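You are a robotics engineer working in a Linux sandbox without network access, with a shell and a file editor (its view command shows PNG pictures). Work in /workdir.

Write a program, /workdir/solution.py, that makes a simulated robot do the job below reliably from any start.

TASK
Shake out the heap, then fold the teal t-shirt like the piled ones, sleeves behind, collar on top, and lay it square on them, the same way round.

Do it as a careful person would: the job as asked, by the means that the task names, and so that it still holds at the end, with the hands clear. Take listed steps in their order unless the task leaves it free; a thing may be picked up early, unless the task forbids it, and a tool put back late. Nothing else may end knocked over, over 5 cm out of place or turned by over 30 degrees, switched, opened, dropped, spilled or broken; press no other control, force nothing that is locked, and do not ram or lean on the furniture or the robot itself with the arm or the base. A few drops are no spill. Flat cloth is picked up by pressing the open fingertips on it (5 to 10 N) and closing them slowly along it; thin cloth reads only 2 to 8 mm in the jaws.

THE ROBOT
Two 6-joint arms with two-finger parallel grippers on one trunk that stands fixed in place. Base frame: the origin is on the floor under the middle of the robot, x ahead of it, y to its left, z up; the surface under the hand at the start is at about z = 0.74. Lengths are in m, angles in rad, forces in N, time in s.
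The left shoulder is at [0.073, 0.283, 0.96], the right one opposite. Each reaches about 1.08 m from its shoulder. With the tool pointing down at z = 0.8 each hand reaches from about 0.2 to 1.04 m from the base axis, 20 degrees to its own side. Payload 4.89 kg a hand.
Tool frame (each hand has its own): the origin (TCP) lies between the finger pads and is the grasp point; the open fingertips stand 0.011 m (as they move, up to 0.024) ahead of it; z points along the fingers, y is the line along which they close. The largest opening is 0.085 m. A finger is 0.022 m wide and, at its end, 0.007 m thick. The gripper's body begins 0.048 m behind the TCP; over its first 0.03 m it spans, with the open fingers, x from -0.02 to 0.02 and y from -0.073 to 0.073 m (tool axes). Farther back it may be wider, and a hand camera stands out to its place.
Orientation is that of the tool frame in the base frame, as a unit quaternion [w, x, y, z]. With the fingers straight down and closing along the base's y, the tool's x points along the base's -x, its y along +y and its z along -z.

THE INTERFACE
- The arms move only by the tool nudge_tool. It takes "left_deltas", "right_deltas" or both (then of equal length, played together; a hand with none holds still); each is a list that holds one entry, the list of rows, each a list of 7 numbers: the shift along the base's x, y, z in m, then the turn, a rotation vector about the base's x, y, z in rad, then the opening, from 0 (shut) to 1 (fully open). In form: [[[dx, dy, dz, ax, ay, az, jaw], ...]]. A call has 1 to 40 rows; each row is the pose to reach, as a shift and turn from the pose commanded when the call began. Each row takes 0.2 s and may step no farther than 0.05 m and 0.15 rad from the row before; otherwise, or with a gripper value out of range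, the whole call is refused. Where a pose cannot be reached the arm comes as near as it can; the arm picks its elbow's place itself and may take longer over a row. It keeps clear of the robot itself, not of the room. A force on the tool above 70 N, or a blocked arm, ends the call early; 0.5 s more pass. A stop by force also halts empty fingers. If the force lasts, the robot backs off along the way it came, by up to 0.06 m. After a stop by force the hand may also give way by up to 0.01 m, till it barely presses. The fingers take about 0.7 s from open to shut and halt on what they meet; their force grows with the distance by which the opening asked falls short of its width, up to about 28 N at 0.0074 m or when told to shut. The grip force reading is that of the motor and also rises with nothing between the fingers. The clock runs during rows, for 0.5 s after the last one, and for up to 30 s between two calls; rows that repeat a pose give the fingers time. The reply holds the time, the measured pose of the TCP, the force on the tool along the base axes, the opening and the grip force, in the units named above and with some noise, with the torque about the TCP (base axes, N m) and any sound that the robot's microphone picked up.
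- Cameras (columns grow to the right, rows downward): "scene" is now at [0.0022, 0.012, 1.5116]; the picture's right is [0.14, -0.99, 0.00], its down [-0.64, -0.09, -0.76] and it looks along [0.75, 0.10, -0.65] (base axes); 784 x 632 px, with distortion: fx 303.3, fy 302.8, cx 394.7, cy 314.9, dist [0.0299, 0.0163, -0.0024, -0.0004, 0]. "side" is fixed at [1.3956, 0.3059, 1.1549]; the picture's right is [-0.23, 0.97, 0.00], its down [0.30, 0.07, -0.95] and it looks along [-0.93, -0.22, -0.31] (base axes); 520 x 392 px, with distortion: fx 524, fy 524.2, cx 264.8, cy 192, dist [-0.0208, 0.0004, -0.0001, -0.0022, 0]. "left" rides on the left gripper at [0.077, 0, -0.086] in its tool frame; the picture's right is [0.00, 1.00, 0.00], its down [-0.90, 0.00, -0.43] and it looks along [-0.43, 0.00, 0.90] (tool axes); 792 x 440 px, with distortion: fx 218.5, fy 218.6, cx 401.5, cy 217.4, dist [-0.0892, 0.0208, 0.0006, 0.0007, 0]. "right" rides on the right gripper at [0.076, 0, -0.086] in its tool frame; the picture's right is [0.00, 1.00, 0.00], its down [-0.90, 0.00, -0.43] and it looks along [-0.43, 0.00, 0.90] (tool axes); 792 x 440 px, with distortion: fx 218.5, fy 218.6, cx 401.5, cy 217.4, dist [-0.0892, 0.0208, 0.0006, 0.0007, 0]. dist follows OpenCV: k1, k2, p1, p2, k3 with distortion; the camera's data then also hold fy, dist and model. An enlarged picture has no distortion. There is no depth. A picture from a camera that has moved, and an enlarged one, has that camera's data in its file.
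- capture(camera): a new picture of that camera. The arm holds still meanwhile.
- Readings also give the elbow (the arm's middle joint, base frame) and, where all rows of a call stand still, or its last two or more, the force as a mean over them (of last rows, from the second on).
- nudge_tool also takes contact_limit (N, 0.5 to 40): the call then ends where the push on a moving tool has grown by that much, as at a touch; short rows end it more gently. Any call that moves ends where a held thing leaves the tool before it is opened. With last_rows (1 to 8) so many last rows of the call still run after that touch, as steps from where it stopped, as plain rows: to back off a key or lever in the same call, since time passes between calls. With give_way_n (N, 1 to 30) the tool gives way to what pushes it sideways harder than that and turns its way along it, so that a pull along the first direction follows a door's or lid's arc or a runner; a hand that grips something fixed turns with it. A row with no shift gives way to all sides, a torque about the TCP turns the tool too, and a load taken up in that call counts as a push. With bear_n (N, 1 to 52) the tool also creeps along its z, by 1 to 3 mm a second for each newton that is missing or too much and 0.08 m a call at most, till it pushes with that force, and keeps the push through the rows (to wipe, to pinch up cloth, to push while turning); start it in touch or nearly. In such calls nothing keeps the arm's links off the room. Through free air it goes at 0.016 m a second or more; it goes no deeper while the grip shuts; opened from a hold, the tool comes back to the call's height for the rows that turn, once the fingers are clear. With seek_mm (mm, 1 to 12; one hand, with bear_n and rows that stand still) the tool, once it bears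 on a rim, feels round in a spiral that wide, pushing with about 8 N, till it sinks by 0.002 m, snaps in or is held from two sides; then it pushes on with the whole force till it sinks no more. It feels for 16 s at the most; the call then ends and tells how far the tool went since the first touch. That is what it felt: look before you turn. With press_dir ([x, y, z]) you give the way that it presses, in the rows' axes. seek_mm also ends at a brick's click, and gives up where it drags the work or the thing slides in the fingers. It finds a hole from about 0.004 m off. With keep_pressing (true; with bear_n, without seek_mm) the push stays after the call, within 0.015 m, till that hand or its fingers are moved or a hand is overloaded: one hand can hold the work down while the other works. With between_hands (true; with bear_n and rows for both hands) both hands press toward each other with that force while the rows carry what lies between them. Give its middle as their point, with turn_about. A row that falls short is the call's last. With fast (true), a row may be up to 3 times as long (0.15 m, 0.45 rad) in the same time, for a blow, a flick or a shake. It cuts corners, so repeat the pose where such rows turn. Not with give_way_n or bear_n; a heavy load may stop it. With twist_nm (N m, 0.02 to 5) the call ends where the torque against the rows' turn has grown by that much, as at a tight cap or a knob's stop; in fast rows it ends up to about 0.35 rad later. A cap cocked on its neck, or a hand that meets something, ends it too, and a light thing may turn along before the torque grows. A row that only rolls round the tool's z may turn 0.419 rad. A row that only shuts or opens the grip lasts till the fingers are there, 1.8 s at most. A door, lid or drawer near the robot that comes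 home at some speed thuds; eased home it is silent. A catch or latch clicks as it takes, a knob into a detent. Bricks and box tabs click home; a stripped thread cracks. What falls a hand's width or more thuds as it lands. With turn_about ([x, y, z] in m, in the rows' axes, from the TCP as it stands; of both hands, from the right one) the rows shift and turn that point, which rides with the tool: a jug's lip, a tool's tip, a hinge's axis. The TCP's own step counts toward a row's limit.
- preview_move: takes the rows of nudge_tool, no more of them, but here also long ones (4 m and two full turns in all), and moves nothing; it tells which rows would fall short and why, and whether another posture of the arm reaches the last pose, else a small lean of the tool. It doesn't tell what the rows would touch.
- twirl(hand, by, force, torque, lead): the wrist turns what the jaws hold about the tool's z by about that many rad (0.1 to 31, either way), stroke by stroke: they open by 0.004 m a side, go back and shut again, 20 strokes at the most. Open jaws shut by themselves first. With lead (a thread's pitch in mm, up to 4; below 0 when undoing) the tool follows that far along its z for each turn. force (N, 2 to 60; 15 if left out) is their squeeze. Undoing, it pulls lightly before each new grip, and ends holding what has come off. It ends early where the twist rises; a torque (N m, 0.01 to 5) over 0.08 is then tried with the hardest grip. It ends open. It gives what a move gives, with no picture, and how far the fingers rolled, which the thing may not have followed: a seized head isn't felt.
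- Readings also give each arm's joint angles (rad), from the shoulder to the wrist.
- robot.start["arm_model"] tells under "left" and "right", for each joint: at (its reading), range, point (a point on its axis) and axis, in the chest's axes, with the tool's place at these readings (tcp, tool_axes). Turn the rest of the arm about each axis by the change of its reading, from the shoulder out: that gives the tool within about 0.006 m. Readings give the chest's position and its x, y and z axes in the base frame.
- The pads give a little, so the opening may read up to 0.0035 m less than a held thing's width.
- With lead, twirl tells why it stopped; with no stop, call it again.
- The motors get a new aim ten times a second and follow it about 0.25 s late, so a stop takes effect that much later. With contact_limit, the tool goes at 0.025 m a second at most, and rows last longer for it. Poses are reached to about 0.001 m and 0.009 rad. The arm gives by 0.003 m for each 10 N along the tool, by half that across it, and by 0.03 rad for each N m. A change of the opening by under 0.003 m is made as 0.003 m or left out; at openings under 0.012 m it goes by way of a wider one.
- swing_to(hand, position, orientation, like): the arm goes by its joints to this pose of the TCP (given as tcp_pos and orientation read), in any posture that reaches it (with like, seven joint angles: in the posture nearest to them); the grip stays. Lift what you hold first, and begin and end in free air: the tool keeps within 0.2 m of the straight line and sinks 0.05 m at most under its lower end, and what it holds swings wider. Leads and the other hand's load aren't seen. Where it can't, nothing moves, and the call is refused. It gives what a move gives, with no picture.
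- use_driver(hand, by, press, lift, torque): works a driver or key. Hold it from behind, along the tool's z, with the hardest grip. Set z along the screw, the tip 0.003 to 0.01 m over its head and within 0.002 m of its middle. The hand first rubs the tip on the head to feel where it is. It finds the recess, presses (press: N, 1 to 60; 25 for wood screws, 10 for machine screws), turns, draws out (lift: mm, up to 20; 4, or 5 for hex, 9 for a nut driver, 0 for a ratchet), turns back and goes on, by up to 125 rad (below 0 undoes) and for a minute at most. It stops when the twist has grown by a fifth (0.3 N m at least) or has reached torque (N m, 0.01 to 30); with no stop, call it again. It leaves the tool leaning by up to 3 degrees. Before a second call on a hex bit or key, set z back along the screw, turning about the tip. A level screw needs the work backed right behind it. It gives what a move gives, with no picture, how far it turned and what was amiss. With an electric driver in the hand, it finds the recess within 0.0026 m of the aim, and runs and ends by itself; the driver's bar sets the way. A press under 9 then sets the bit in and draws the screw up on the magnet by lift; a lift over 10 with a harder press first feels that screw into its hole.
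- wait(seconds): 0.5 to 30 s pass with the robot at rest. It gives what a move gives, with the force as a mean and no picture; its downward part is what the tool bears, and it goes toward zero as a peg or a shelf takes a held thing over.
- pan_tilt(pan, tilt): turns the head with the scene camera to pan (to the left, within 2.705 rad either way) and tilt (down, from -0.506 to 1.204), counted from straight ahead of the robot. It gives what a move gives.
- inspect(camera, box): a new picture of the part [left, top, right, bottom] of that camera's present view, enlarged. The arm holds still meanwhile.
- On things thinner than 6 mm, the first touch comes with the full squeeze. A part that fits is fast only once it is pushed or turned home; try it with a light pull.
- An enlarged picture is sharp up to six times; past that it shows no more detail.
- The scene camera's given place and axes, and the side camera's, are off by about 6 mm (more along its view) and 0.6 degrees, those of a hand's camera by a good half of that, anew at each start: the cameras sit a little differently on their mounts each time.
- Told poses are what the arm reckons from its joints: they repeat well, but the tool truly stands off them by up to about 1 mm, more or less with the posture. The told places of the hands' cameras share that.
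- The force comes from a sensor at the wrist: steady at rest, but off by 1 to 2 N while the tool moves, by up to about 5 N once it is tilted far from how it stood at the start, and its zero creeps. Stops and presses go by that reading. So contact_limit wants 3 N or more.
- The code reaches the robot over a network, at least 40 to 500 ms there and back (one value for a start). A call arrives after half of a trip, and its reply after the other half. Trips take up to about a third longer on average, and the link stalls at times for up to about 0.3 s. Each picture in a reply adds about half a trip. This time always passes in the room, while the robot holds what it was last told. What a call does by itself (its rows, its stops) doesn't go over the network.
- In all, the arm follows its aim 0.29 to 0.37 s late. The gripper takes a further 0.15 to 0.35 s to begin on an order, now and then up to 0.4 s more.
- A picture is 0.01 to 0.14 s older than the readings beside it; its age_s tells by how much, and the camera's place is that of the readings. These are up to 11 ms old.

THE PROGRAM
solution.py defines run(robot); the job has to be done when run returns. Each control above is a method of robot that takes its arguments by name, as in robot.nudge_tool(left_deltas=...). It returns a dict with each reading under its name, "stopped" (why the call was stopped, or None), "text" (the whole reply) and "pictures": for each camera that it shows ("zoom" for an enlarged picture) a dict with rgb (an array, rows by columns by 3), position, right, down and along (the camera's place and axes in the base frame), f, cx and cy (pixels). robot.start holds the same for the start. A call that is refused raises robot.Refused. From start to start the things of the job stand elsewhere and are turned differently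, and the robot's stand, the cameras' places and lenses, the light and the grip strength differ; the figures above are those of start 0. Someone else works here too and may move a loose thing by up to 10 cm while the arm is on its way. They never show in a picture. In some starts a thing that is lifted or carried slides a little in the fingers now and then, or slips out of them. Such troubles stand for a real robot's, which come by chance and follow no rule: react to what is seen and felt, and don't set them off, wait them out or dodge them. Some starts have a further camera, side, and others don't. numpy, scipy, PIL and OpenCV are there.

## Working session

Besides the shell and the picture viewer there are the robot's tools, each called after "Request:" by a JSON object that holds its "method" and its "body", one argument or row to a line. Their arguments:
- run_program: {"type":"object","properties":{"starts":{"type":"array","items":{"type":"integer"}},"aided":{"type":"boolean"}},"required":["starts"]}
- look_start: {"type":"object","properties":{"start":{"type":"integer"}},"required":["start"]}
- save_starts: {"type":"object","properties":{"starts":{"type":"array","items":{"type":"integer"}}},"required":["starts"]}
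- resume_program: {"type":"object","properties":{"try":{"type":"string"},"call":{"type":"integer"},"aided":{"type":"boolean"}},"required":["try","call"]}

Start 0 reads:
clock: 0.0
left_tcp_pos: [0.6764, 0.345, 1.0086]
left_orientation: [0.0, -0.001, 1.0, -0.002]
left_contact_force: [0.0, 0.0, 0.0]
left_torque: [0.0, 0.0, 0.0]
left_grip_width: 0.0853
left_gripper_force: 0.1
left_joint angles: [-0.098, 0.312, 0.0, 1.552, 1.866, 1.567, -0.096]
left_elbow: [0.191, 0.4259, 1.364]
right_tcp_pos: [0.5339, -0.1707, 1.0735]
right_orientation: [0.0, 0.0, 1.0, 0.0]
right_contact_force: [0.0, 0.0, 0.0]
right_torque: [0.0, 0.0, 0.0]
right_grip_width: 0.0853
right_gripper_force: 0.0
right_joint angles: [0.232, 0.077, 0.0, 1.669, 1.745, 1.571, 0.23]
right_elbow: [0.09, -0.4061, 1.3839]
chest position: [-0.0, 0.0, 0.96]
chest axes: [[1.0, 0.0, 0.0], [0.0, 1.0, 0.0], [0.0, 0.0, 1.0]]
head pan, tilt: [0.136, 0.709]
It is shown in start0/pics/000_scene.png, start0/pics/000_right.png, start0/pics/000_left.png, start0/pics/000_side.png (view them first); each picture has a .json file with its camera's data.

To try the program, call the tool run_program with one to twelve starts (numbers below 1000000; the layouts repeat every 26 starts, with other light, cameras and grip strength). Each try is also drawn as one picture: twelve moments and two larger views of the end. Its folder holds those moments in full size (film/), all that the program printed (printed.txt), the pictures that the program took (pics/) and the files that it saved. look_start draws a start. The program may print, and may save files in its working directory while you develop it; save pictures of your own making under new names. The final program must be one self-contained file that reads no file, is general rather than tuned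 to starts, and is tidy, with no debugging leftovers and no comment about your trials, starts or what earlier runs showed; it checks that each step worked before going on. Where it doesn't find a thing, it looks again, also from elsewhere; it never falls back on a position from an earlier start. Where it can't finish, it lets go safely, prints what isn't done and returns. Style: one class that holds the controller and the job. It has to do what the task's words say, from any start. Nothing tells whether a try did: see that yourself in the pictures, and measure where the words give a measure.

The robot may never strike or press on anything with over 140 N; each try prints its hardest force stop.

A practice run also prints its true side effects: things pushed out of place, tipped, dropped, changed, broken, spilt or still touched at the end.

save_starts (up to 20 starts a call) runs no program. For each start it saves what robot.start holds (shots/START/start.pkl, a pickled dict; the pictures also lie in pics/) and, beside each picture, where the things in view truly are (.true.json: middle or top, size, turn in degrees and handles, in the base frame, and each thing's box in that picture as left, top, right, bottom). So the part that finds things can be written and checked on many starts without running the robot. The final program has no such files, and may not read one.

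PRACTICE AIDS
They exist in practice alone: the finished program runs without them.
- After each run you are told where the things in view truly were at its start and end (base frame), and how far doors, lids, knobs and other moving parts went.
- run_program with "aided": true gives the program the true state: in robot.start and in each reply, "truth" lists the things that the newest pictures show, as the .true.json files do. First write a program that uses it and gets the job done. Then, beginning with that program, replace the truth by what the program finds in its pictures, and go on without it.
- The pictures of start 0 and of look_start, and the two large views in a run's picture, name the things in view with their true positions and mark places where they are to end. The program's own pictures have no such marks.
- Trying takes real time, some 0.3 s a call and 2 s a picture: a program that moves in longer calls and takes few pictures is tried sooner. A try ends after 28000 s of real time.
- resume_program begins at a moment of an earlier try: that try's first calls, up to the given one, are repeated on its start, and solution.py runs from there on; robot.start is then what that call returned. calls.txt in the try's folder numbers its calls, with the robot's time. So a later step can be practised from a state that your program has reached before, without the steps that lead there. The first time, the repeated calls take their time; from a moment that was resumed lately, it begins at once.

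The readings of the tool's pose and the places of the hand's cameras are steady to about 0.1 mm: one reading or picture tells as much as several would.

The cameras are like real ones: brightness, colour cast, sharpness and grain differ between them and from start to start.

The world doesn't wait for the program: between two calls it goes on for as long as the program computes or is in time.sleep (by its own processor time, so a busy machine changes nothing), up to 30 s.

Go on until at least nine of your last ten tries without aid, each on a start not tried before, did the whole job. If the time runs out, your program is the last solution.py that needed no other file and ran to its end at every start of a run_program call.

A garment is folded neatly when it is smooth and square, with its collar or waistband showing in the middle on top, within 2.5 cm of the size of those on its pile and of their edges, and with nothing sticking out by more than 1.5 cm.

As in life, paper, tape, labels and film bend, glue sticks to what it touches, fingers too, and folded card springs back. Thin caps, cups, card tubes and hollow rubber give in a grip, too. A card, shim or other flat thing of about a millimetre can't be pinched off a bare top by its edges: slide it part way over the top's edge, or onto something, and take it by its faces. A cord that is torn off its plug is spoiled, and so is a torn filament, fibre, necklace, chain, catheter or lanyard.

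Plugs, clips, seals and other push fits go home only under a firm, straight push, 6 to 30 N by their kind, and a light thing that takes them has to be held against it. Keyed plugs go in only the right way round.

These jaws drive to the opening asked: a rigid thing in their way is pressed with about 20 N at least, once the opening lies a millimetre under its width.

```bash
cd /workdir; ls -laR . | head -50; nproc; free -g; python3 -c "import numpy, scipy, cv2, PIL; print(numpy.__version__, scipy.__version__, cv2.__version__, PIL.__version__)"; python3 --version; pip list 2>/dev/null
```

```text
.:
total 16
drwxr-xr-x  4 agent agent 4096 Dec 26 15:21 .
drwxr-xr-x 22 root  root  4096 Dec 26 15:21 ..
drwxr-xr-x  2 agent agent 4096 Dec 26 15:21 pics
drwxr-xr-x  3 agent agent 4096 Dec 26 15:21 start0

./pics:
total 8
drwxr-xr-x 2 agent agent 4096 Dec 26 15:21 .
drwxr-xr-x 4 agent agent 4096 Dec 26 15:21 ..

./start0:
total 12
drwxr-xr-x 3 agent agent 4096 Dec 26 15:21 .
drwxr-xr-x 4 agent agent 4096 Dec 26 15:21 ..
drwxr-xr-x 2 agent agent 4096 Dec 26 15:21 pics

./start0/pics:
total 1688
drwxr-xr-x 2 agent agent   4096 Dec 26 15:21 .
drwxr-xr-x 3 agent agent   4096 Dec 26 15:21 ..
-rw-r--r-- 1 agent agent    274 Jan  1  1970 000_left.json
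-rw-r--r-- 1 agent agent 395742 Jan  1  1970 000_left.png
-rw-r--r-- 1 agent agent    272 Jan  1  1970 000_right.json
-rw-r--r-- 1 agent agent 345455 Jan  1  1970 000_right.png
-rw-r--r-- 1 agent agent    276 Jan  1  1970 000_scene.json
-rw-r--r-- 1 agent agent 669136 Jan  1  1970 000_scene.png
-rw-r--r-- 1 agent agent    275 Jan  1  1970 000_side.json
-rw-r--r-- 1 agent agent 286618 Jan  1  1970 000_side.png
2
               total        used        free      shared  buff/cache   available
Mem:               3           0           3           0           0           3
Swap:              0           0           0
2.3.5 1.16.1 4.12.0 12.3.0
Python 3.13.15
```

View /workdir/start0/pics/000_scene.png

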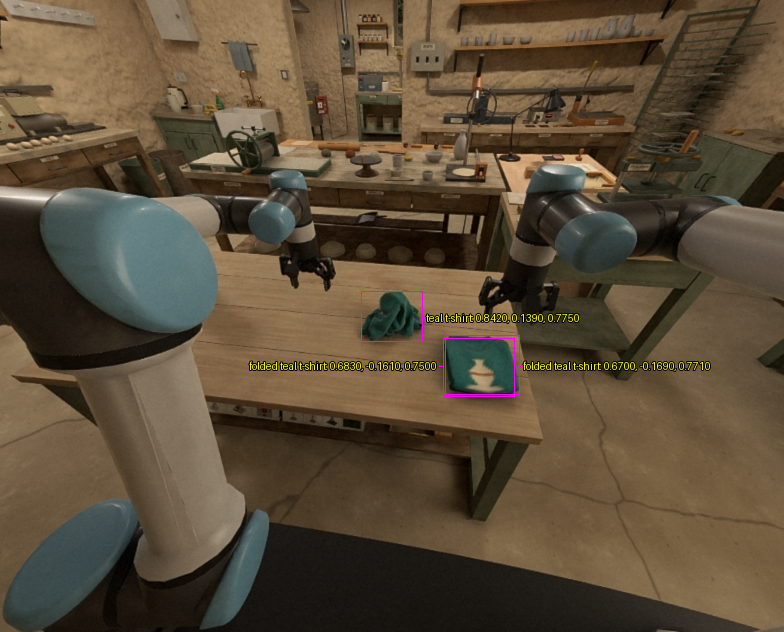

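View /workdir/start0/pics/000_right.png

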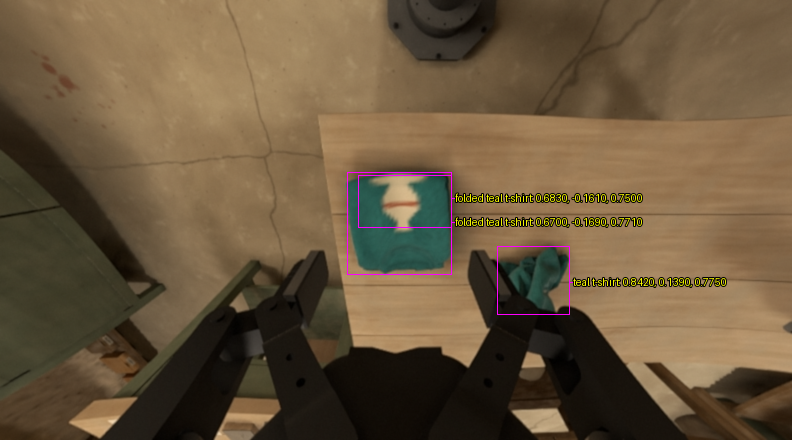

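View /workdir/start0/pics/000_left.png

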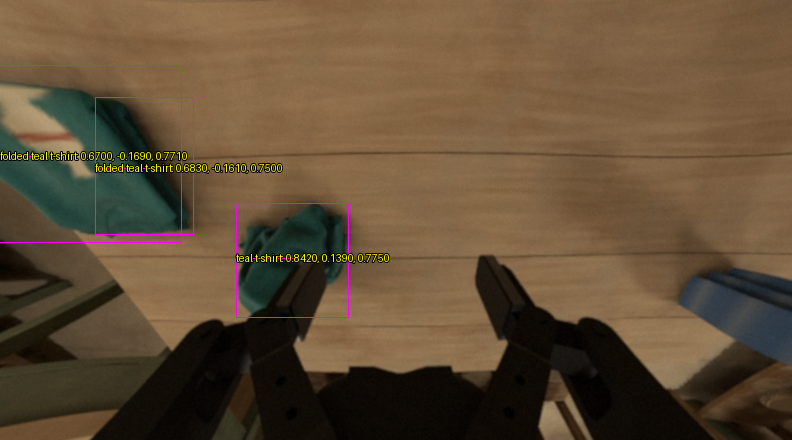

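View /workdir/start0/pics/000_side.png

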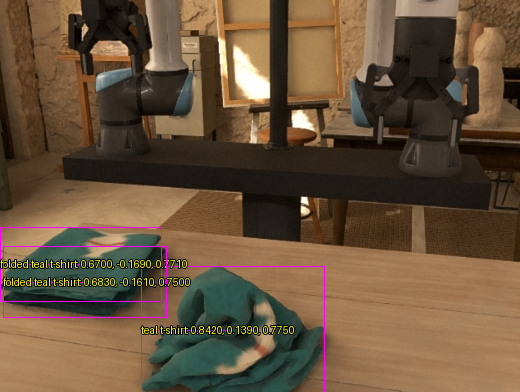

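Request:
{"method": "save_starts", "body": {
  "starts": [0,1,2,3,4,5,6,7,8,9,10,11,12]
}}

```text
shots/0: start.pkl, pics/000_scene.true.json, pics/000_right.true.json, pics/000_left.true.json, pics/000_side.true.json
shots/1: start.pkl, pics/000_scene.true.json, pics/000_right.true.json, pics/000_left.true.json, pics/000_side.true.json
shots/2: start.pkl, pics/000_scene.true.json, pics/000_right.true.json, pics/000_left.true.json, pics/000_side.true.json
shots/3: start.pkl, pics/000_scene.true.json, pics/000_right.true.json, pics/000_left.true.json, pics/000_side.true.json
shots/4: start.pkl, pics/000_scene.true.json, pics/000_right.true.json, pics/000_left.true.json, pics/000_side.true.json
shots/5: start.pkl, pics/000_scene.true.json, pics/000_right.true.json, pics/000_left.true.json, pics/000_side.true.json
shots/6: start.pkl, pics/000_scene.true.json, pics/000_right.true.json, pics/000_left.true.json, pics/000_side.true.json
shots/7: start.pkl, pics/000_scene.true.json, pics/000_right.true.json, pics/000_left.true.json, pics/000_side.true.json
shots/8: start.pkl, pics/000_scene.true.json, pics/000_right.true.json, pics/000_left.true.json, pics/000_side.true.json
shots/9: start.pkl, pics/000_scene.true.json, pics/000_right.true.json, pics/000_left.true.json, pics/000_side.true.json
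shots/10: start.pkl, pics/000_scene.true.json, pics/000_right.true.json, pics/000_left.true.json, pics/000_side.true.json
shots/11: start.pkl, pics/000_scene.true.json, pics/000_right.true.json, pics/000_left.true.json, pics/000_side.true.json
shots/12: start.pkl, pics/000_scene.true.json, pics/000_right.true.json, pics/000_left.true.json, pics/000_side.true.json
```

```bash
cd /workdir; cat start0/pics/*.json
```

```text
{"position": [0.5999, 0.3454, 1.0949], "right": [-0.0015, 1.0, -0.0015], "down": [0.9027, 0.002, 0.4304], "along": [0.4304, -0.0008, -0.9027], "f": 218.5, "cx": 401.5, "cy": 217.4, "fy": 218.6, "dist": [-0.0892, 0.0208, 0.0006, 0.0007, 0], "model": "radial", "age_s": 0.108}{"position": [0.4578, -0.1711, 1.1589], "right": [0.0004, 1.0, 0.0023], "down": [0.903, -0.0012, 0.4297], "along": [0.4297, 0.0019, -0.903], "f": 218.5, "cx": 401.5, "cy": 217.4, "fy": 218.6, "dist": [-0.0892, 0.0208, 0.0006, 0.0007, 0], "model": "radial", "age_s": 0.119}{"position": [0.0022, 0.012, 1.5116], "right": [0.1351, -0.9908, 0.0], "down": [-0.6449, -0.0879, -0.7592], "along": [0.7522, 0.1025, -0.6509], "f": 303.3, "cx": 394.7, "cy": 314.9, "fy": 302.8, "dist": [0.0299, 0.0163, -0.0024, -0.0004, 0], "model": "radial", "age_s": 0.116}{"position": [1.3956, 0.3059, 1.1549], "right": [-0.2285, 0.9736, 0.0], "down": [0.301, 0.0706, -0.951], "along": [-0.9259, -0.2173, -0.3091], "f": 524.0, "cx": 264.8, "cy": 192.0, "fy": 524.2, "dist": [-0.0208, 0.0004, -0.0001, -0.0022, 0], "model": "radial", "age_s": 0.09}
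```

Request:
{"method": "save_starts", "body": {
  "starts": [13,14,15,16,17,18,19,20,21,22,23,24,25]
}}

```text
shots/13: start.pkl, pics/000_scene.true.json, pics/000_right.true.json, pics/000_left.true.json, pics/000_side.true.json
shots/14: start.pkl, pics/000_scene.true.json, pics/000_right.true.json, pics/000_left.true.json, pics/000_side.true.json
shots/15: start.pkl, pics/000_scene.true.json, pics/000_right.true.json, pics/000_left.true.json, pics/000_side.true.json
shots/16: start.pkl, pics/000_scene.true.json, pics/000_right.true.json, pics/000_left.true.json, pics/000_side.true.json
shots/17: start.pkl, pics/000_scene.true.json, pics/000_right.true.json, pics/000_left.true.json, pics/000_side.true.json
shots/18: start.pkl, pics/000_scene.true.json, pics/000_right.true.json, pics/000_left.true.json, pics/000_side.true.json
shots/19: start.pkl, pics/000_scene.true.json, pics/000_right.true.json, pics/000_left.true.json, pics/000_side.true.json
shots/20: start.pkl, pics/000_scene.true.json, pics/000_right.true.json, pics/000_left.true.json, pics/000_side.true.json
shots/21: start.pkl, pics/000_scene.true.json, pics/000_right.true.json, pics/000_left.true.json, pics/000_side.true.json
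shots/22: start.pkl, pics/000_scene.true.json, pics/000_right.true.json, pics/000_left.true.json, pics/000_side.true.json
shots/23: start.pkl, pics/000_scene.true.json, pics/000_right.true.json, pics/000_left.true.json, pics/000_side.true.json
shots/24: start.pkl, pics/000_scene.true.json, pics/000_right.true.json, pics/000_left.true.json, pics/000_side.true.json
shots/25: start.pkl, pics/000_scene.true.json, pics/000_right.true.json, pics/000_left.true.json, pics/000_side.true.json
```

```bash
cd /workdir; cat shots/0/pics/000_scene.true.json; echo; python3 -c "
import pickle
d=pickle.load(open('shots/0/start.pkl','rb'))
for k,v in d.items():
    if k=='pictures':
        for c,p in v.items(): print(c,{a:(b.shape if a=='rgb' else b) for a,b in p.items()})
    else: print(k,v)
"
```

```text
{"time_s": 0.0, "things": [{"name": "teal t-shirt", "centre": [0.842, 0.139, 0.775], "corners": [[0.759, 0.238, 0.743], [0.817, 0.028, 0.749], [0.928, 0.051, 0.744], [0.905, 0.209, 0.75]], "top_z": 0.869, "own_corners": [[0.767, 0.169, 0.742], [0.849, 0.164, 0.741], [0.829, 0.04, 0.741], [0.807, 0.227, 0.743]], "lies_open": 0.18, "neck": [0.915, 0.062, 0.742], "box": [361, 291, 422, 341]}, {"name": "folded teal t-shirt", "centre": [0.67, -0.169, 0.771], "size": [0.215, 0.244, 0.021], "yaw": -85.0, "tilt": 0, "foot_top_z": [0.761, 0.781], "box": [445, 335, 519, 394]}, {"name": "folded teal t-shirt", "centre": [0.683, -0.161, 0.75], "size": [0.215, 0.244, 0.021], "yaw": -88.0, "tilt": 0, "foot_top_z": [0.738, 0.762], "box": [443, 338, 514, 396]}]}
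stopped None
text clock: 0.0
left_tcp_pos: [0.6764, 0.345, 1.0086]
left_orientation: [0.0, -0.001, 1.0, -0.002]
left_contact_force: [0.0, 0.0, 0.0]
left_torque: [0.0, 0.0, 0.0]
left_grip_width: 0.0853
left_gripper_force: 0.1
left_joint angles: [-0.098, 0.312, 0.0, 1.552, 1.866, 1.567, -0.096]
left_elbow: [0.191, 0.4259, 1.364]
right_tcp_pos: [0.5339, -0.1707, 1.0735]
right_orientation: [0.0, 0.0, 1.0, 0.0]
right_contact_force: [0.0, 0.0, 0.0]
right_torque: [0.0, 0.0, 0.0]
right_grip_width: 0.0853
right_gripper_force: 0.0
right_joint angles: [0.232, 0.077, 0.0, 1.669, 1.745, 1.571, 0.23]
right_elbow: [0.09, -0.4061, 1.3839]
chest position: [-0.0, 0.0, 0.96]
chest axes: [[1.0, 0.0, 0.0], [0.0, 1.0, 0.0], [0.0, 0.0, 1.0]]
head pan, tilt: [0.136, 0.709]
clock 0.0
left_tcp_pos [0.6764, 0.345, 1.0086]
left_orientation [0.0, -0.001, 1.0, -0.002]
left_contact_force [0.0, 0.0, 0.0]
left_torque [0.0, 0.0, 0.0]
left_grip_width 0.0853
left_gripper_force 0.1
left_joint angles [-0.098, 0.312, 0.0, 1.552, 1.866, 1.567, -0.096]
left_elbow [0.191, 0.4259, 1.364]
right_tcp_pos [0.5339, -0.1707, 1.0735]
right_orientation [0.0, 0.0, 1.0, 0.0]
right_contact_force [0.0, 0.0, 0.0]
right_torque [0.0, 0.0, 0.0]
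right_grip_width 0.0853
right_gripper_force 0.0
right_joint angles [0.232, 0.077, 0.0, 1.669, 1.745, 1.571, 0.23]
right_elbow [0.09, -0.4061, 1.3839]
chest position [-0.0, 0.0, 0.96]
chest axes [[1.0, 0.0, 0.0], [0.0, 1.0, 0.0], [0.0, 0.0, 1.0]]
head pan, tilt [0.136, 0.709]
scene {'position': array([0.0022, 0.012 , 1.5116]), 'right': array([ 0.1351, -0.9908,  0.    ]), 'down': array([-0.6449, -0.0879, -0.7592]), 'along': array([ 0.7522,  0.1025, -0.6509]), 'f': 303.3, 'cx': 394.7, 'cy': 314.9, 'fy': 302.8, 'dist': array([ 0.0299,  0.0163, -0.0024, -0.0004,  0.    ]), 'model': 'radial', 'age_s': 0.116, 'rgb': (632, 784, 3)}
right {'position': array([ 0.4578, -0.1711,  1.1589]), 'right': array([4.0e-04, 1.0e+00, 2.3e-03]), 'down': array([ 0.903 , -0.0012,  0.4297]), 'along': array([ 0.4297,  0.0019, -0.903 ]), 'f': 218.5, 'cx': 401.5, 'cy': 217.4, 'fy': 218.6, 'dist': array([-0.0892,  0.0208,  0.0006,  0.0007,  0.    ]), 'model': 'radial', 'age_s': 0.119, 'rgb': (440, 792, 3)}
left {'position': array([0.5999, 0.3454, 1.0949]), 'right': array([-0.0015,  1.    , -0.0015]), 'down': array([0.9027, 0.002 , 0.4304]), 'along': array([ 4.304e-01, -8.000e-04, -9.027e-01]), 'f': 218.5, 'cx': 401.5, 'cy': 217.4, 'fy': 218.6, 'dist': array([-0.0892,  0.0208,  0.0006,  0.0007,  0.    ]), 'model': 'radial', 'age_s': 0.108, 'rgb': (440, 792, 3)}
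side {'position': array([1.3956, 0.3059, 1.1549]), 'right': array([-0.2285,  0.9736,  0.    ]), 'down': array([ 0.301 ,  0.0706, -0.951 ]), 'along': array([-0.9259, -0.2173, -0.3091]), 'f': 524.0, 'cx': 264.8, 'cy': 192.0, 'fy': 524.2, 'dist': array([-0.0208,  0.0004, -0.0001, -0.0022,  0.    ]), 'model': 'radial', 'age_s': 0.09, 'rgb': (392, 520, 3)}
arm_model {'left': {'at': [-0.09791, 0.31294, 0.0, 1.55212, 1.86488, 1.56713, -0.09582], 'range': [[-2.96706, 2.96706], [-1.65806, 1.95477], [0.0, 0.0], [0.03491, 2.86234], [-1.15192, 4.76475], [-2.96706, 2.96706], [-3.05433, 3.05433]], 'point': [[0.06, 0.42, 0.0], [0.0735, 0.2827, 0.0], [0.0735, 0.2827, 0.0], [0.1909, 0.4258, 0.4044], [0.5643, 0.4625, 0.2906], [0.5767, 0.3361, 0.2906], [0.6762, 0.3455, 0.1906]], 'axis': [[0.0, 0.0, -1.0], [-0.0977, 0.9952, 0.0], [0.0, 0.0, 0.0], [-0.0977, 0.9952, 0.0], [0.0977, -0.9952, 0.0], [0.9952, 0.0977, -0.0001], [-0.0002, 0.0037, 1.0]], 'slides': [False, False, False, False, False, False, False], 'tcp': [0.6763, 0.345, 0.0486], 'tool_axes': [[-1.0, -0.0021, -0.0002], [-0.0021, 1.0, -0.0037], [0.0002, -0.0037, -1.0]]}, 'right': {'at': [0.23143, 0.07679, 0.0, 1.66906, 1.74533, 1.57062, 0.23126], 'range': [[-2.96706, 2.96706], [-1.65806, 1.95477], [0.0, 0.0], [0.03491, 2.86234], [-1.15192, 4.76475], [-2.96706, 2.96706], [-3.05433, 3.05433]], 'point': [[0.06, -0.42, 0.0], [0.0284, -0.2857, 0.0], [0.0284, -0.2857, 0.0], [0.0901, -0.4057, 0.4237], [0.4659, -0.3172, 0.3555], [0.4367, -0.1936, 0.3555], [0.534, -0.1706, 0.2554]], 'axis': [[0.0, 0.0, 1.0], [-0.2294, 0.9733, 0.0], [0.0, 0.0, 0.0], [-0.2294, 0.9733, 0.0], [0.2294, -0.9733, 0.0], [-0.9733, -0.2294, 0.0006], [-0.0007, 0.0001, -1.0]], 'slides': [False, False, False, False, False, False, False], 'tcp': [0.5339, -0.1706, 0.1133], 'tool_axes':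 [[-1.0, -0.0002, 0.0007], [-0.0002, 1.0, 0.0001], [-0.0007, 0.0001, -1.0]]}}
```

```bash
cd /workdir; mkdir -p tools view; cat > tools/ov.py <<'E'
import pickle, json, numpy as np, cv2
ims=[]
for s in range(26):
    d=pickle.load(open(f'shots/{s}/start.pkl','rb'))
    t=json.load(open(f'shots/{s}/pics/000_scene.true.json'))
    print(s, list(d['pictures']), d['left_tcp_pos'], d['right_tcp_pos'], d['chest position'], d['head pan, tilt'])
    for th in t['things']:
        print('    ',{k:v for k,v in th.items() if k not in('box','corners','own_corners','tilt')})
    im=d['pictures']['scene']['rgb'][:,:,::-1].copy()
    im=cv2.resize(im,(784,632))[130:520,100:700]
    cv2.putText(im,str(s),(10,30),0,1,(0,255,255),2)
    ims.append(im)
for k in range(0,26,9):
    g=ims[k:k+9]
    while len(g)<9: g.append(np.zeros_like(ims[0]))
    cv2.imwrite(f'view/ov{k}.png',np.vstack([np.hstack(g[i:i+3]) for i in (0,3,6)]))
E
python3 tools/ov.py
```

```text
0 ['scene', 'right', 'left', 'side'] [0.6764, 0.345, 1.0086] [0.5339, -0.1707, 1.0735] [-0.0, 0.0, 0.96] [0.136, 0.709]
     {'name': 'teal t-shirt', 'centre': [0.842, 0.139, 0.775], 'top_z': 0.869, 'lies_open': 0.18, 'neck': [0.915, 0.062, 0.742]}
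     {'name': 'folded teal t-shirt', 'centre': [0.67, -0.169, 0.771], 'size': [0.215, 0.244, 0.021], 'yaw': -85.0, 'foot_top_z': [0.761, 0.781]}
     {'name': 'folded teal t-shirt', 'centre': [0.683, -0.161, 0.75], 'size': [0.215, 0.244, 0.021], 'yaw': -88.0, 'foot_top_z': [0.738, 0.762]}
1 ['scene', 'right', 'left', 'side'] [0.5253, 0.1951, 1.0822] [0.6184, -0.2806, 1.0757] [-0.0, 0.0, 0.9601] [0.178, 0.881]
     {'name': 'teal t-shirt', 'centre': [0.8, 0.008, 0.775], 'top_z': 0.869, 'lies_open': 0.18, 'neck': [0.851, -0.085, 0.742]}
     {'name': 'folded teal t-shirt', 'centre': [0.499, -0.09, 0.771], 'size': [0.215, 0.244, 0.021], 'yaw': -135.0, 'foot_top_z': [0.761, 0.781]}
     {'name': 'folded teal t-shirt', 'centre': [0.507, -0.095, 0.75], 'size': [0.215, 0.244, 0.021], 'yaw': -138.0, 'foot_top_z': [0.738, 0.762]}
2 ['scene', 'right', 'left', 'side'] [0.59, 0.2984, 1.094] [0.6681, -0.2773, 1.0074] [0.0002, -0.0, 0.96] [0.14, 0.798]
     {'name': 'teal t-shirt', 'centre': [0.704, 0.087, 0.775], 'top_z': 0.869, 'lies_open': 0.18, 'neck': [0.786, 0.019, 0.742]}
     {'name': 'folded teal t-shirt', 'centre': [0.472, -0.213, 0.771], 'size': [0.215, 0.244, 0.021], 'yaw': -97.0, 'foot_top_z': [0.761, 0.781]}
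     {'name': 'folded teal t-shirt', 'centre': [0.482, -0.216, 0.75], 'size': [0.215, 0.244, 0.021], 'yaw': -100.0, 'foot_top_z': [0.738, 0.762]}
3 ['scene', 'right', 'left', 'side'] [0.6168, 0.3279, 1.0739] [0.6335, -0.1823, 1.0151] [-0.0001, 0.0001, 0.96] [0.035, 0.785]
     {'name': 'teal t-shirt', 'centre': [0.72, 0.069, 0.775], 'top_z': 0.869, 'lies_open': 0.18, 'neck': [0.825, 0.049, 0.742]}
     {'name': 'folded teal t-shirt', 'centre': [0.503, -0.217, 0.771], 'size': [0.215, 0.244, 0.021], 'yaw': -86.0, 'foot_top_z': [0.761, 0.781]}
     {'name': 'folded teal t-shirt', 'centre': [0.514, -0.21, 0.75], 'size': [0.215, 0.244, 0.021], 'yaw': -89.0, 'foot_top_z': [0.738, 0.762]}
4 ['scene', 'right', 'left', 'side'] [0.6625, 0.453, 1.0431] [0.593, -0.2004, 1.1135] [0.0, -0.0, 0.9603] [0.12, 0.744]
     {'name': 'teal t-shirt', 'centre': [0.789, 0.15, 0.775], 'top_z': 0.869, 'lies_open': 0.18, 'neck': [0.868, 0.078, 0.742]}
     {'name': 'folded teal t-shirt', 'centre': [0.616, -0.156, 0.771], 'size': [0.215, 0.244, 0.021], 'yaw': -91.0, 'foot_top_z': [0.761, 0.781]}
     {'name': 'folded teal t-shirt', 'centre': [0.625, -0.154, 0.75], 'size': [0.215, 0.244, 0.021], 'yaw': -94.0, 'foot_top_z': [0.738, 0.762]}
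5 ['scene', 'right', 'left', 'side'] [0.4031, 0.4837, 1.0867] [0.4741, 0.011, 1.1154] [0.0, 0.0001, 0.96] [0.511, 0.813]
     {'name': 'teal t-shirt', 'centre': [0.584, 0.431, 0.775], 'top_z': 0.869, 'lies_open': 0.18, 'neck': [0.678, 0.382, 0.742]}
     {'name': 'folded teal t-shirt', 'centre': [0.411, 0.134, 0.771], 'size': [0.215, 0.244, 0.021], 'yaw': -94.0, 'foot_top_z': [0.761, 0.781]}
     {'name': 'folded teal t-shirt', 'centre': [0.42, 0.133, 0.75], 'size': [0.215, 0.244, 0.021], 'yaw': -96.0, 'foot_top_z': [0.738, 0.762]}
6 ['scene', 'right', 'left', 'side'] [0.5419, 0.3111, 1.0244] [0.5522, -0.0951, 1.1043] [0.0001, 0.0001, 0.96] [0.171, 0.742]
     {'name': 'teal t-shirt', 'centre': [0.858, 0.183, 0.775], 'top_z': 0.869, 'lies_open': 0.18, 'neck': [0.886, 0.08, 0.742]}
     {'name': 'folded teal t-shirt', 'centre': [0.53, 0.075, 0.771], 'size': [0.215, 0.244, 0.021], 'yaw': -132.0, 'foot_top_z': [0.761, 0.781]}
     {'name': 'folded teal t-shirt', 'centre': [0.541, 0.073, 0.75], 'size': [0.215, 0.244, 0.021], 'yaw': -135.0, 'foot_top_z': [0.738, 0.762]}
7 ['scene', 'right', 'left', 'side'] [0.5216, 0.2058, 1.0219] [0.6637, -0.3227, 1.021] [0.0001, 0.0001, 0.9598] [0.042, 0.815]
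     {'name': 'teal t-shirt', 'centre': [0.669, 0.031, 0.775], 'top_z': 0.869, 'lies_open': 0.18, 'neck': [0.763, -0.019, 0.742]}
     {'name': 'folded teal t-shirt', 'centre': [0.545, -0.252, 0.771], 'size': [0.215, 0.244, 0.021], 'yaw': -85.0, 'foot_top_z': [0.761, 0.781]}
     {'name': 'folded teal t-shirt', 'centre': [0.557, -0.244, 0.75], 'size': [0.215, 0.244, 0.021], 'yaw': -87.0, 'foot_top_z': [0.738, 0.762]}
8 ['scene', 'right', 'left', 'side'] [0.5843, 0.2264, 1.0164] [0.5627, -0.3665, 1.0372] [-0.0002, 0.0, 0.96] [-0.079, 0.763]
     {'name': 'teal t-shirt', 'centre': [0.772, -0.028, 0.775], 'top_z': 0.869, 'lies_open': 0.18, 'neck': [0.87, -0.068, 0.742]}
     {'name': 'folded teal t-shirt', 'centre': [0.603, -0.318, 0.771], 'size': [0.215, 0.244, 0.021], 'yaw': -95.0, 'foot_top_z': [0.761, 0.781]}
     {'name': 'folded teal t-shirt', 'centre': [0.613, -0.32, 0.75], 'size': [0.215, 0.244, 0.021], 'yaw': -97.0, 'foot_top_z': [0.738, 0.762]}
9 ['scene', 'right', 'left', 'side'] [0.555, 0.0773, 1.0676] [0.5189, -0.5113, 1.0219] [-0.0002, 0.0, 0.9601] [-0.164, 0.616]
     {'name': 'teal t-shirt', 'centre': [0.876, -0.23, 0.775], 'top_z': 0.869, 'lies_open': 0.18, 'neck': [0.948, -0.308, 0.742]}
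     {'name': 'folded teal t-shirt', 'centre': [0.693, -0.492, 0.771], 'size': [0.215, 0.244, 0.021], 'yaw': -102.0, 'foot_top_z': [0.761, 0.781]}
     {'name': 'folded teal t-shirt', 'centre': [0.702, -0.495, 0.75], 'size': [0.215, 0.244, 0.021], 'yaw': -105.0, 'foot_top_z': [0.738, 0.762]}
10 ['scene', 'right', 'left', 'side'] [0.6023, 0.3458, 1.0956] [0.5331, -0.173, 1.0065] [0.0001, -0.0002, 0.9599] [0.101, 0.829]
     {'name': 'teal t-shirt', 'centre': [0.677, 0.144, 0.775], 'top_z': 0.869, 'lies_open': 0.18, 'neck': [0.764, 0.084, 0.742]}
     {'name': 'folded teal t-shirt', 'centre': [0.663, -0.155, 0.771], 'size': [0.215, 0.244, 0.021], 'yaw': -95.0, 'foot_top_z': [0.761, 0.781]}
     {'name': 'folded teal t-shirt', 'centre': [0.672, -0.156, 0.75], 'size': [0.215, 0.244, 0.021], 'yaw': -97.0, 'foot_top_z': [0.738, 0.762]}
11 ['scene', 'right', 'left', 'side'] [0.5985, 0.43, 1.0119] [0.5364, -0.162, 1.0748] [-0.0001, 0.0001, 0.9598] [0.237, 0.728]
     {'name': 'teal t-shirt', 'centre': [0.862, 0.183, 0.775], 'top_z': 0.869, 'lies_open': 0.18, 'neck': [0.893, 0.081, 0.742]}
     {'name': 'folded teal t-shirt', 'centre': [0.56, 0.055, 0.771], 'size': [0.215, 0.244, 0.021], 'yaw': -131.0, 'foot_top_z': [0.761, 0.781]}
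     {'name': 'folded teal t-shirt', 'centre': [0.573, 0.052, 0.75], 'size': [0.215, 0.244, 0.021], 'yaw': -133.0, 'foot_top_z': [0.738, 0.762]}
12 ['scene', 'right', 'left', 'side'] [0.6075, 0.2455, 1.0453] [0.6807, -0.3842, 1.0333] [0.0001, 0.0001, 0.96] [0.038, 0.813]
     {'name': 'teal t-shirt', 'centre': [0.675, 0.028, 0.775], 'top_z': 0.869, 'lies_open': 0.18, 'neck': [0.768, -0.023, 0.742]}
     {'name': 'folded teal t-shirt', 'centre': [0.532, -0.268, 0.771], 'size': [0.215, 0.244, 0.021], 'yaw': -89.0, 'foot_top_z': [0.761, 0.781]}
     {'name': 'folded teal t-shirt', 'centre': [0.541, -0.264, 0.75], 'size': [0.215, 0.244, 0.021], 'yaw': -92.0, 'foot_top_z': [0.738, 0.762]}
13 ['scene', 'right', 'left', 'side'] [0.5187, 0.2122, 1.0776] [0.5127, -0.2258, 1.0852] [0.0001, -0.0, 0.9602] [0.089, 0.789]
     {'name': 'teal t-shirt', 'centre': [0.698, 0.087, 0.775], 'top_z': 0.869, 'lies_open': 0.18, 'neck': [0.786, 0.027, 0.742]}
     {'name': 'folded teal t-shirt', 'centre': [0.511, -0.201, 0.771], 'size': [0.215, 0.244, 0.021], 'yaw': -96.0, 'foot_top_z': [0.761, 0.781]}
     {'name': 'folded teal t-shirt', 'centre': [0.52, -0.203, 0.75], 'size': [0.215, 0.244, 0.021], 'yaw': -98.0, 'foot_top_z': [0.738, 0.762]}
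14 ['scene', 'right', 'left', 'side'] [0.6162, 0.2005, 1.0391] [0.6153, -0.3523, 1.088] [0.0, 0.0001, 0.9599] [-0.11, 0.796]
     {'name': 'teal t-shirt', 'centre': [0.77, 0.038, 0.775], 'top_z': 0.869, 'lies_open': 0.18, 'neck': [0.871, 0.006, 0.742]}
     {'name': 'folded teal t-shirt', 'centre': [0.58, -0.268, 0.771], 'size': [0.215, 0.244, 0.021], 'yaw': -89.0, 'foot_top_z': [0.761, 0.781]}
     {'name': 'folded teal t-shirt', 'centre': [0.589, -0.264, 0.75], 'size': [0.215, 0.244, 0.021], 'yaw': -92.0, 'foot_top_z': [0.738, 0.762]}
15 ['scene', 'right', 'left', 'side'] [0.6221, 0.1359, 1.0642] [0.6399, -0.4105, 1.0554] [0.0, -0.0, 0.9602] [0.0, 0.785]
     {'name': 'teal t-shirt', 'centre': [0.732, -0.02, 0.775], 'top_z': 0.869, 'lies_open': 0.18, 'neck': [0.83, -0.06, 0.742]}
     {'name': 'folded teal t-shirt', 'centre': [0.512, -0.317, 0.771], 'size': [0.215, 0.244, 0.021], 'yaw': -91.0, 'foot_top_z': [0.761, 0.781]}
     {'name': 'folded teal t-shirt', 'centre': [0.521, -0.315, 0.75], 'size': [0.215, 0.244, 0.021], 'yaw': -94.0, 'foot_top_z': [0.738, 0.762]}
16 ['scene', 'right', 'left', 'side'] [0.7172, 0.2863, 1.0084] [0.613, -0.2919, 1.1118] [0.0001, -0.0, 0.9601] [0.044, 0.754]
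     {'name': 'teal t-shirt', 'centre': [0.78, 0.07, 0.775], 'top_z': 0.869, 'lies_open': 0.18, 'neck': [0.883, 0.045, 0.742]}
     {'name': 'folded teal t-shirt', 'centre': [0.572, -0.2, 0.771], 'size': [0.215, 0.244, 0.021], 'yaw': -83.0, 'foot_top_z': [0.761, 0.781]}
     {'name': 'folded teal t-shirt', 'centre': [0.584, -0.191, 0.75], 'size': [0.215, 0.244, 0.021], 'yaw': -86.0, 'foot_top_z': [0.738, 0.762]}
17 ['scene', 'right', 'left', 'side'] [0.5066, 0.2395, 1.0984] [0.6734, -0.23, 1.0198] [0.0, -0.0001, 0.9599] [0.286, 0.874]
     {'name': 'teal t-shirt', 'centre': [0.851, 0.168, 0.775], 'top_z': 0.869, 'lies_open': 0.18, 'neck': [0.895, 0.071, 0.742]}
     {'name': 'folded teal t-shirt', 'centre': [0.567, 0.131, 0.771], 'size': [0.215, 0.244, 0.021], 'yaw': -137.0, 'foot_top_z': [0.761, 0.781]}
     {'name': 'folded teal t-shirt', 'centre': [0.575, 0.126, 0.75], 'size': [0.215, 0.244, 0.021], 'yaw': -139.0, 'foot_top_z': [0.738, 0.762]}
18 ['scene', 'right', 'left', 'side'] [0.6058, 0.2806, 1.0711] [0.6466, -0.2656, 1.0104] [-0.0001, 0.0, 0.9599] [0.101, 0.592]
     {'name': 'teal t-shirt', 'centre': [0.728, 0.027, 0.775], 'top_z': 0.869, 'lies_open': 0.18, 'neck': [0.83, -0.002, 0.742]}
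     {'name': 'folded teal t-shirt', 'centre': [0.56, -0.256, 0.771], 'size': [0.215, 0.244, 0.021], 'yaw': -84.0, 'foot_top_z': [0.761, 0.781]}
     {'name': 'folded teal t-shirt', 'centre': [0.572, -0.247, 0.75], 'size': [0.215, 0.244, 0.021], 'yaw': -87.0, 'foot_top_z': [0.738, 0.762]}
19 ['scene', 'right', 'left', 'side'] [0.5285, 0.1855, 1.0958] [0.6066, -0.2323, 1.0142] [-0.0, 0.0001, 0.9602] [0.185, 0.667]
     {'name': 'teal t-shirt', 'centre': [0.775, 0.026, 0.775], 'top_z': 0.869, 'lies_open': 0.18, 'neck': [0.875, -0.01, 0.742]}
     {'name': 'folded teal t-shirt', 'centre': [0.568, -0.271, 0.771], 'size': [0.215, 0.244, 0.021], 'yaw': -89.0, 'foot_top_z': [0.761, 0.781]}
     {'name': 'folded teal t-shirt', 'centre': [0.576, -0.267, 0.75], 'size': [0.215, 0.244, 0.021], 'yaw': -92.0, 'foot_top_z': [0.738, 0.762]}
20 ['scene', 'right', 'left', 'side'] [0.5306, 0.1807, 1.049] [0.5834, -0.4268, 1.0831] [-0.0001, 0.0002, 0.9597] [-0.086, 0.578]
     {'name': 'teal t-shirt', 'centre': [0.74, -0.085, 0.775], 'top_z': 0.869, 'lies_open': 0.18, 'neck': [0.819, -0.157, 0.742]}
     {'name': 'folded teal t-shirt', 'centre': [0.564, -0.357, 0.771], 'size': [0.215, 0.244, 0.021], 'yaw': -82.0, 'foot_top_z': [0.761, 0.781]}
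     {'name': 'folded teal t-shirt', 'centre': [0.576, -0.346, 0.75], 'size': [0.215, 0.244, 0.021], 'yaw': -85.0, 'foot_top_z': [0.738, 0.762]}
21 ['scene', 'right', 'left', 'side'] [0.6045, 0.249, 1.0298] [0.5275, -0.189, 1.0292] [0.0002, 0.0001, 0.9599] [0.122, 0.775]
     {'name': 'teal t-shirt', 'centre': [0.737, 0.041, 0.775], 'top_z': 0.869, 'lies_open': 0.18, 'neck': [0.808, -0.038, 0.742]}
     {'name': 'folded teal t-shirt', 'centre': [0.567, -0.266, 0.771], 'size': [0.215, 0.244, 0.021], 'yaw': -82.0, 'foot_top_z': [0.761, 0.781]}
     {'name': 'folded teal t-shirt', 'centre': [0.579, -0.255, 0.75], 'size': [0.215, 0.244, 0.021], 'yaw': -85.0, 'foot_top_z': [0.738, 0.762]}
22 ['scene', 'right', 'left', 'side'] [0.527, 0.1917, 1.0946] [0.5709, -0.2893, 1.0768] [0.0, 0.0, 0.9601] [0.257, 0.798]
     {'name': 'teal t-shirt', 'centre': [0.678, 0.058, 0.775], 'top_z': 0.869, 'lies_open': 0.18, 'neck': [0.765, -0.003, 0.742]}
     {'name': 'folded teal t-shirt', 'centre': [0.565, -0.272, 0.771], 'size': [0.215, 0.244, 0.021], 'yaw': -85.0, 'foot_top_z': [0.761, 0.781]}
     {'name': 'folded teal t-shirt', 'centre': [0.577, -0.264, 0.75], 'size': [0.215, 0.244, 0.021], 'yaw': -88.0, 'foot_top_z': [0.738, 0.762]}
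23 ['scene', 'right', 'left', 'side'] [0.4722, -0.042, 1.1158] [0.4316, -0.5744, 1.0124] [-0.0, -0.0, 0.96] [-0.552, 0.658]
     {'name': 'teal t-shirt', 'centre': [0.72, -0.407, 0.775], 'top_z': 0.869, 'lies_open': 0.18, 'neck': [0.638, -0.476, 0.742]}
     {'name': 'folded teal t-shirt', 'centre': [0.425, -0.207, 0.771], 'size': [0.215, 0.244, 0.021], 'yaw': -177.0, 'foot_top_z': [0.761, 0.781]}
     {'name': 'folded teal t-shirt', 'centre': [0.431, -0.217, 0.75], 'size': [0.215, 0.244, 0.021], 'yaw': -180.0, 'foot_top_z': [0.738, 0.762]}
24 ['scene', 'right', 'left', 'side'] [0.6672, 0.2823, 1.0828] [0.6022, -0.1966, 1.0268] [-0.0, 0.0, 0.96] [0.136, 0.845]
     {'name': 'teal t-shirt', 'centre': [0.617, 0.076, 0.775], 'top_z': 0.869, 'lies_open': 0.18, 'neck': [0.69, -0.001, 0.742]}
     {'name': 'folded teal t-shirt', 'centre': [0.522, -0.213, 0.771], 'size': [0.215, 0.244, 0.021], 'yaw': -94.0, 'foot_top_z': [0.761, 0.781]}
     {'name': 'folded teal t-shirt', 'centre': [0.532, -0.214, 0.75], 'size': [0.215, 0.244, 0.021], 'yaw': -96.0, 'foot_top_z': [0.738, 0.762]}
25 ['scene', 'right', 'left', 'side'] [0.5509, 0.1021, 1.1139] [0.6475, -0.4604, 1.0145] [0.0, -0.0, 0.96] [-0.206, 0.642]
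     {'name': 'teal t-shirt', 'centre': [0.778, -0.118, 0.775], 'top_z': 0.869, 'lies_open': 0.18, 'neck': [0.879, -0.151, 0.742]}
     {'name': 'folded teal t-shirt', 'centre': [0.551, -0.393, 0.771], 'size': [0.215, 0.244, 0.021], 'yaw': -88.0, 'foot_top_z': [0.761, 0.781]}
     {'name': 'folded teal t-shirt', 'centre': [0.559, -0.388, 0.75], 'size': [0.215, 0.244, 0.021], 'yaw': -91.0, 'foot_top_z': [0.738, 0.762]}
```

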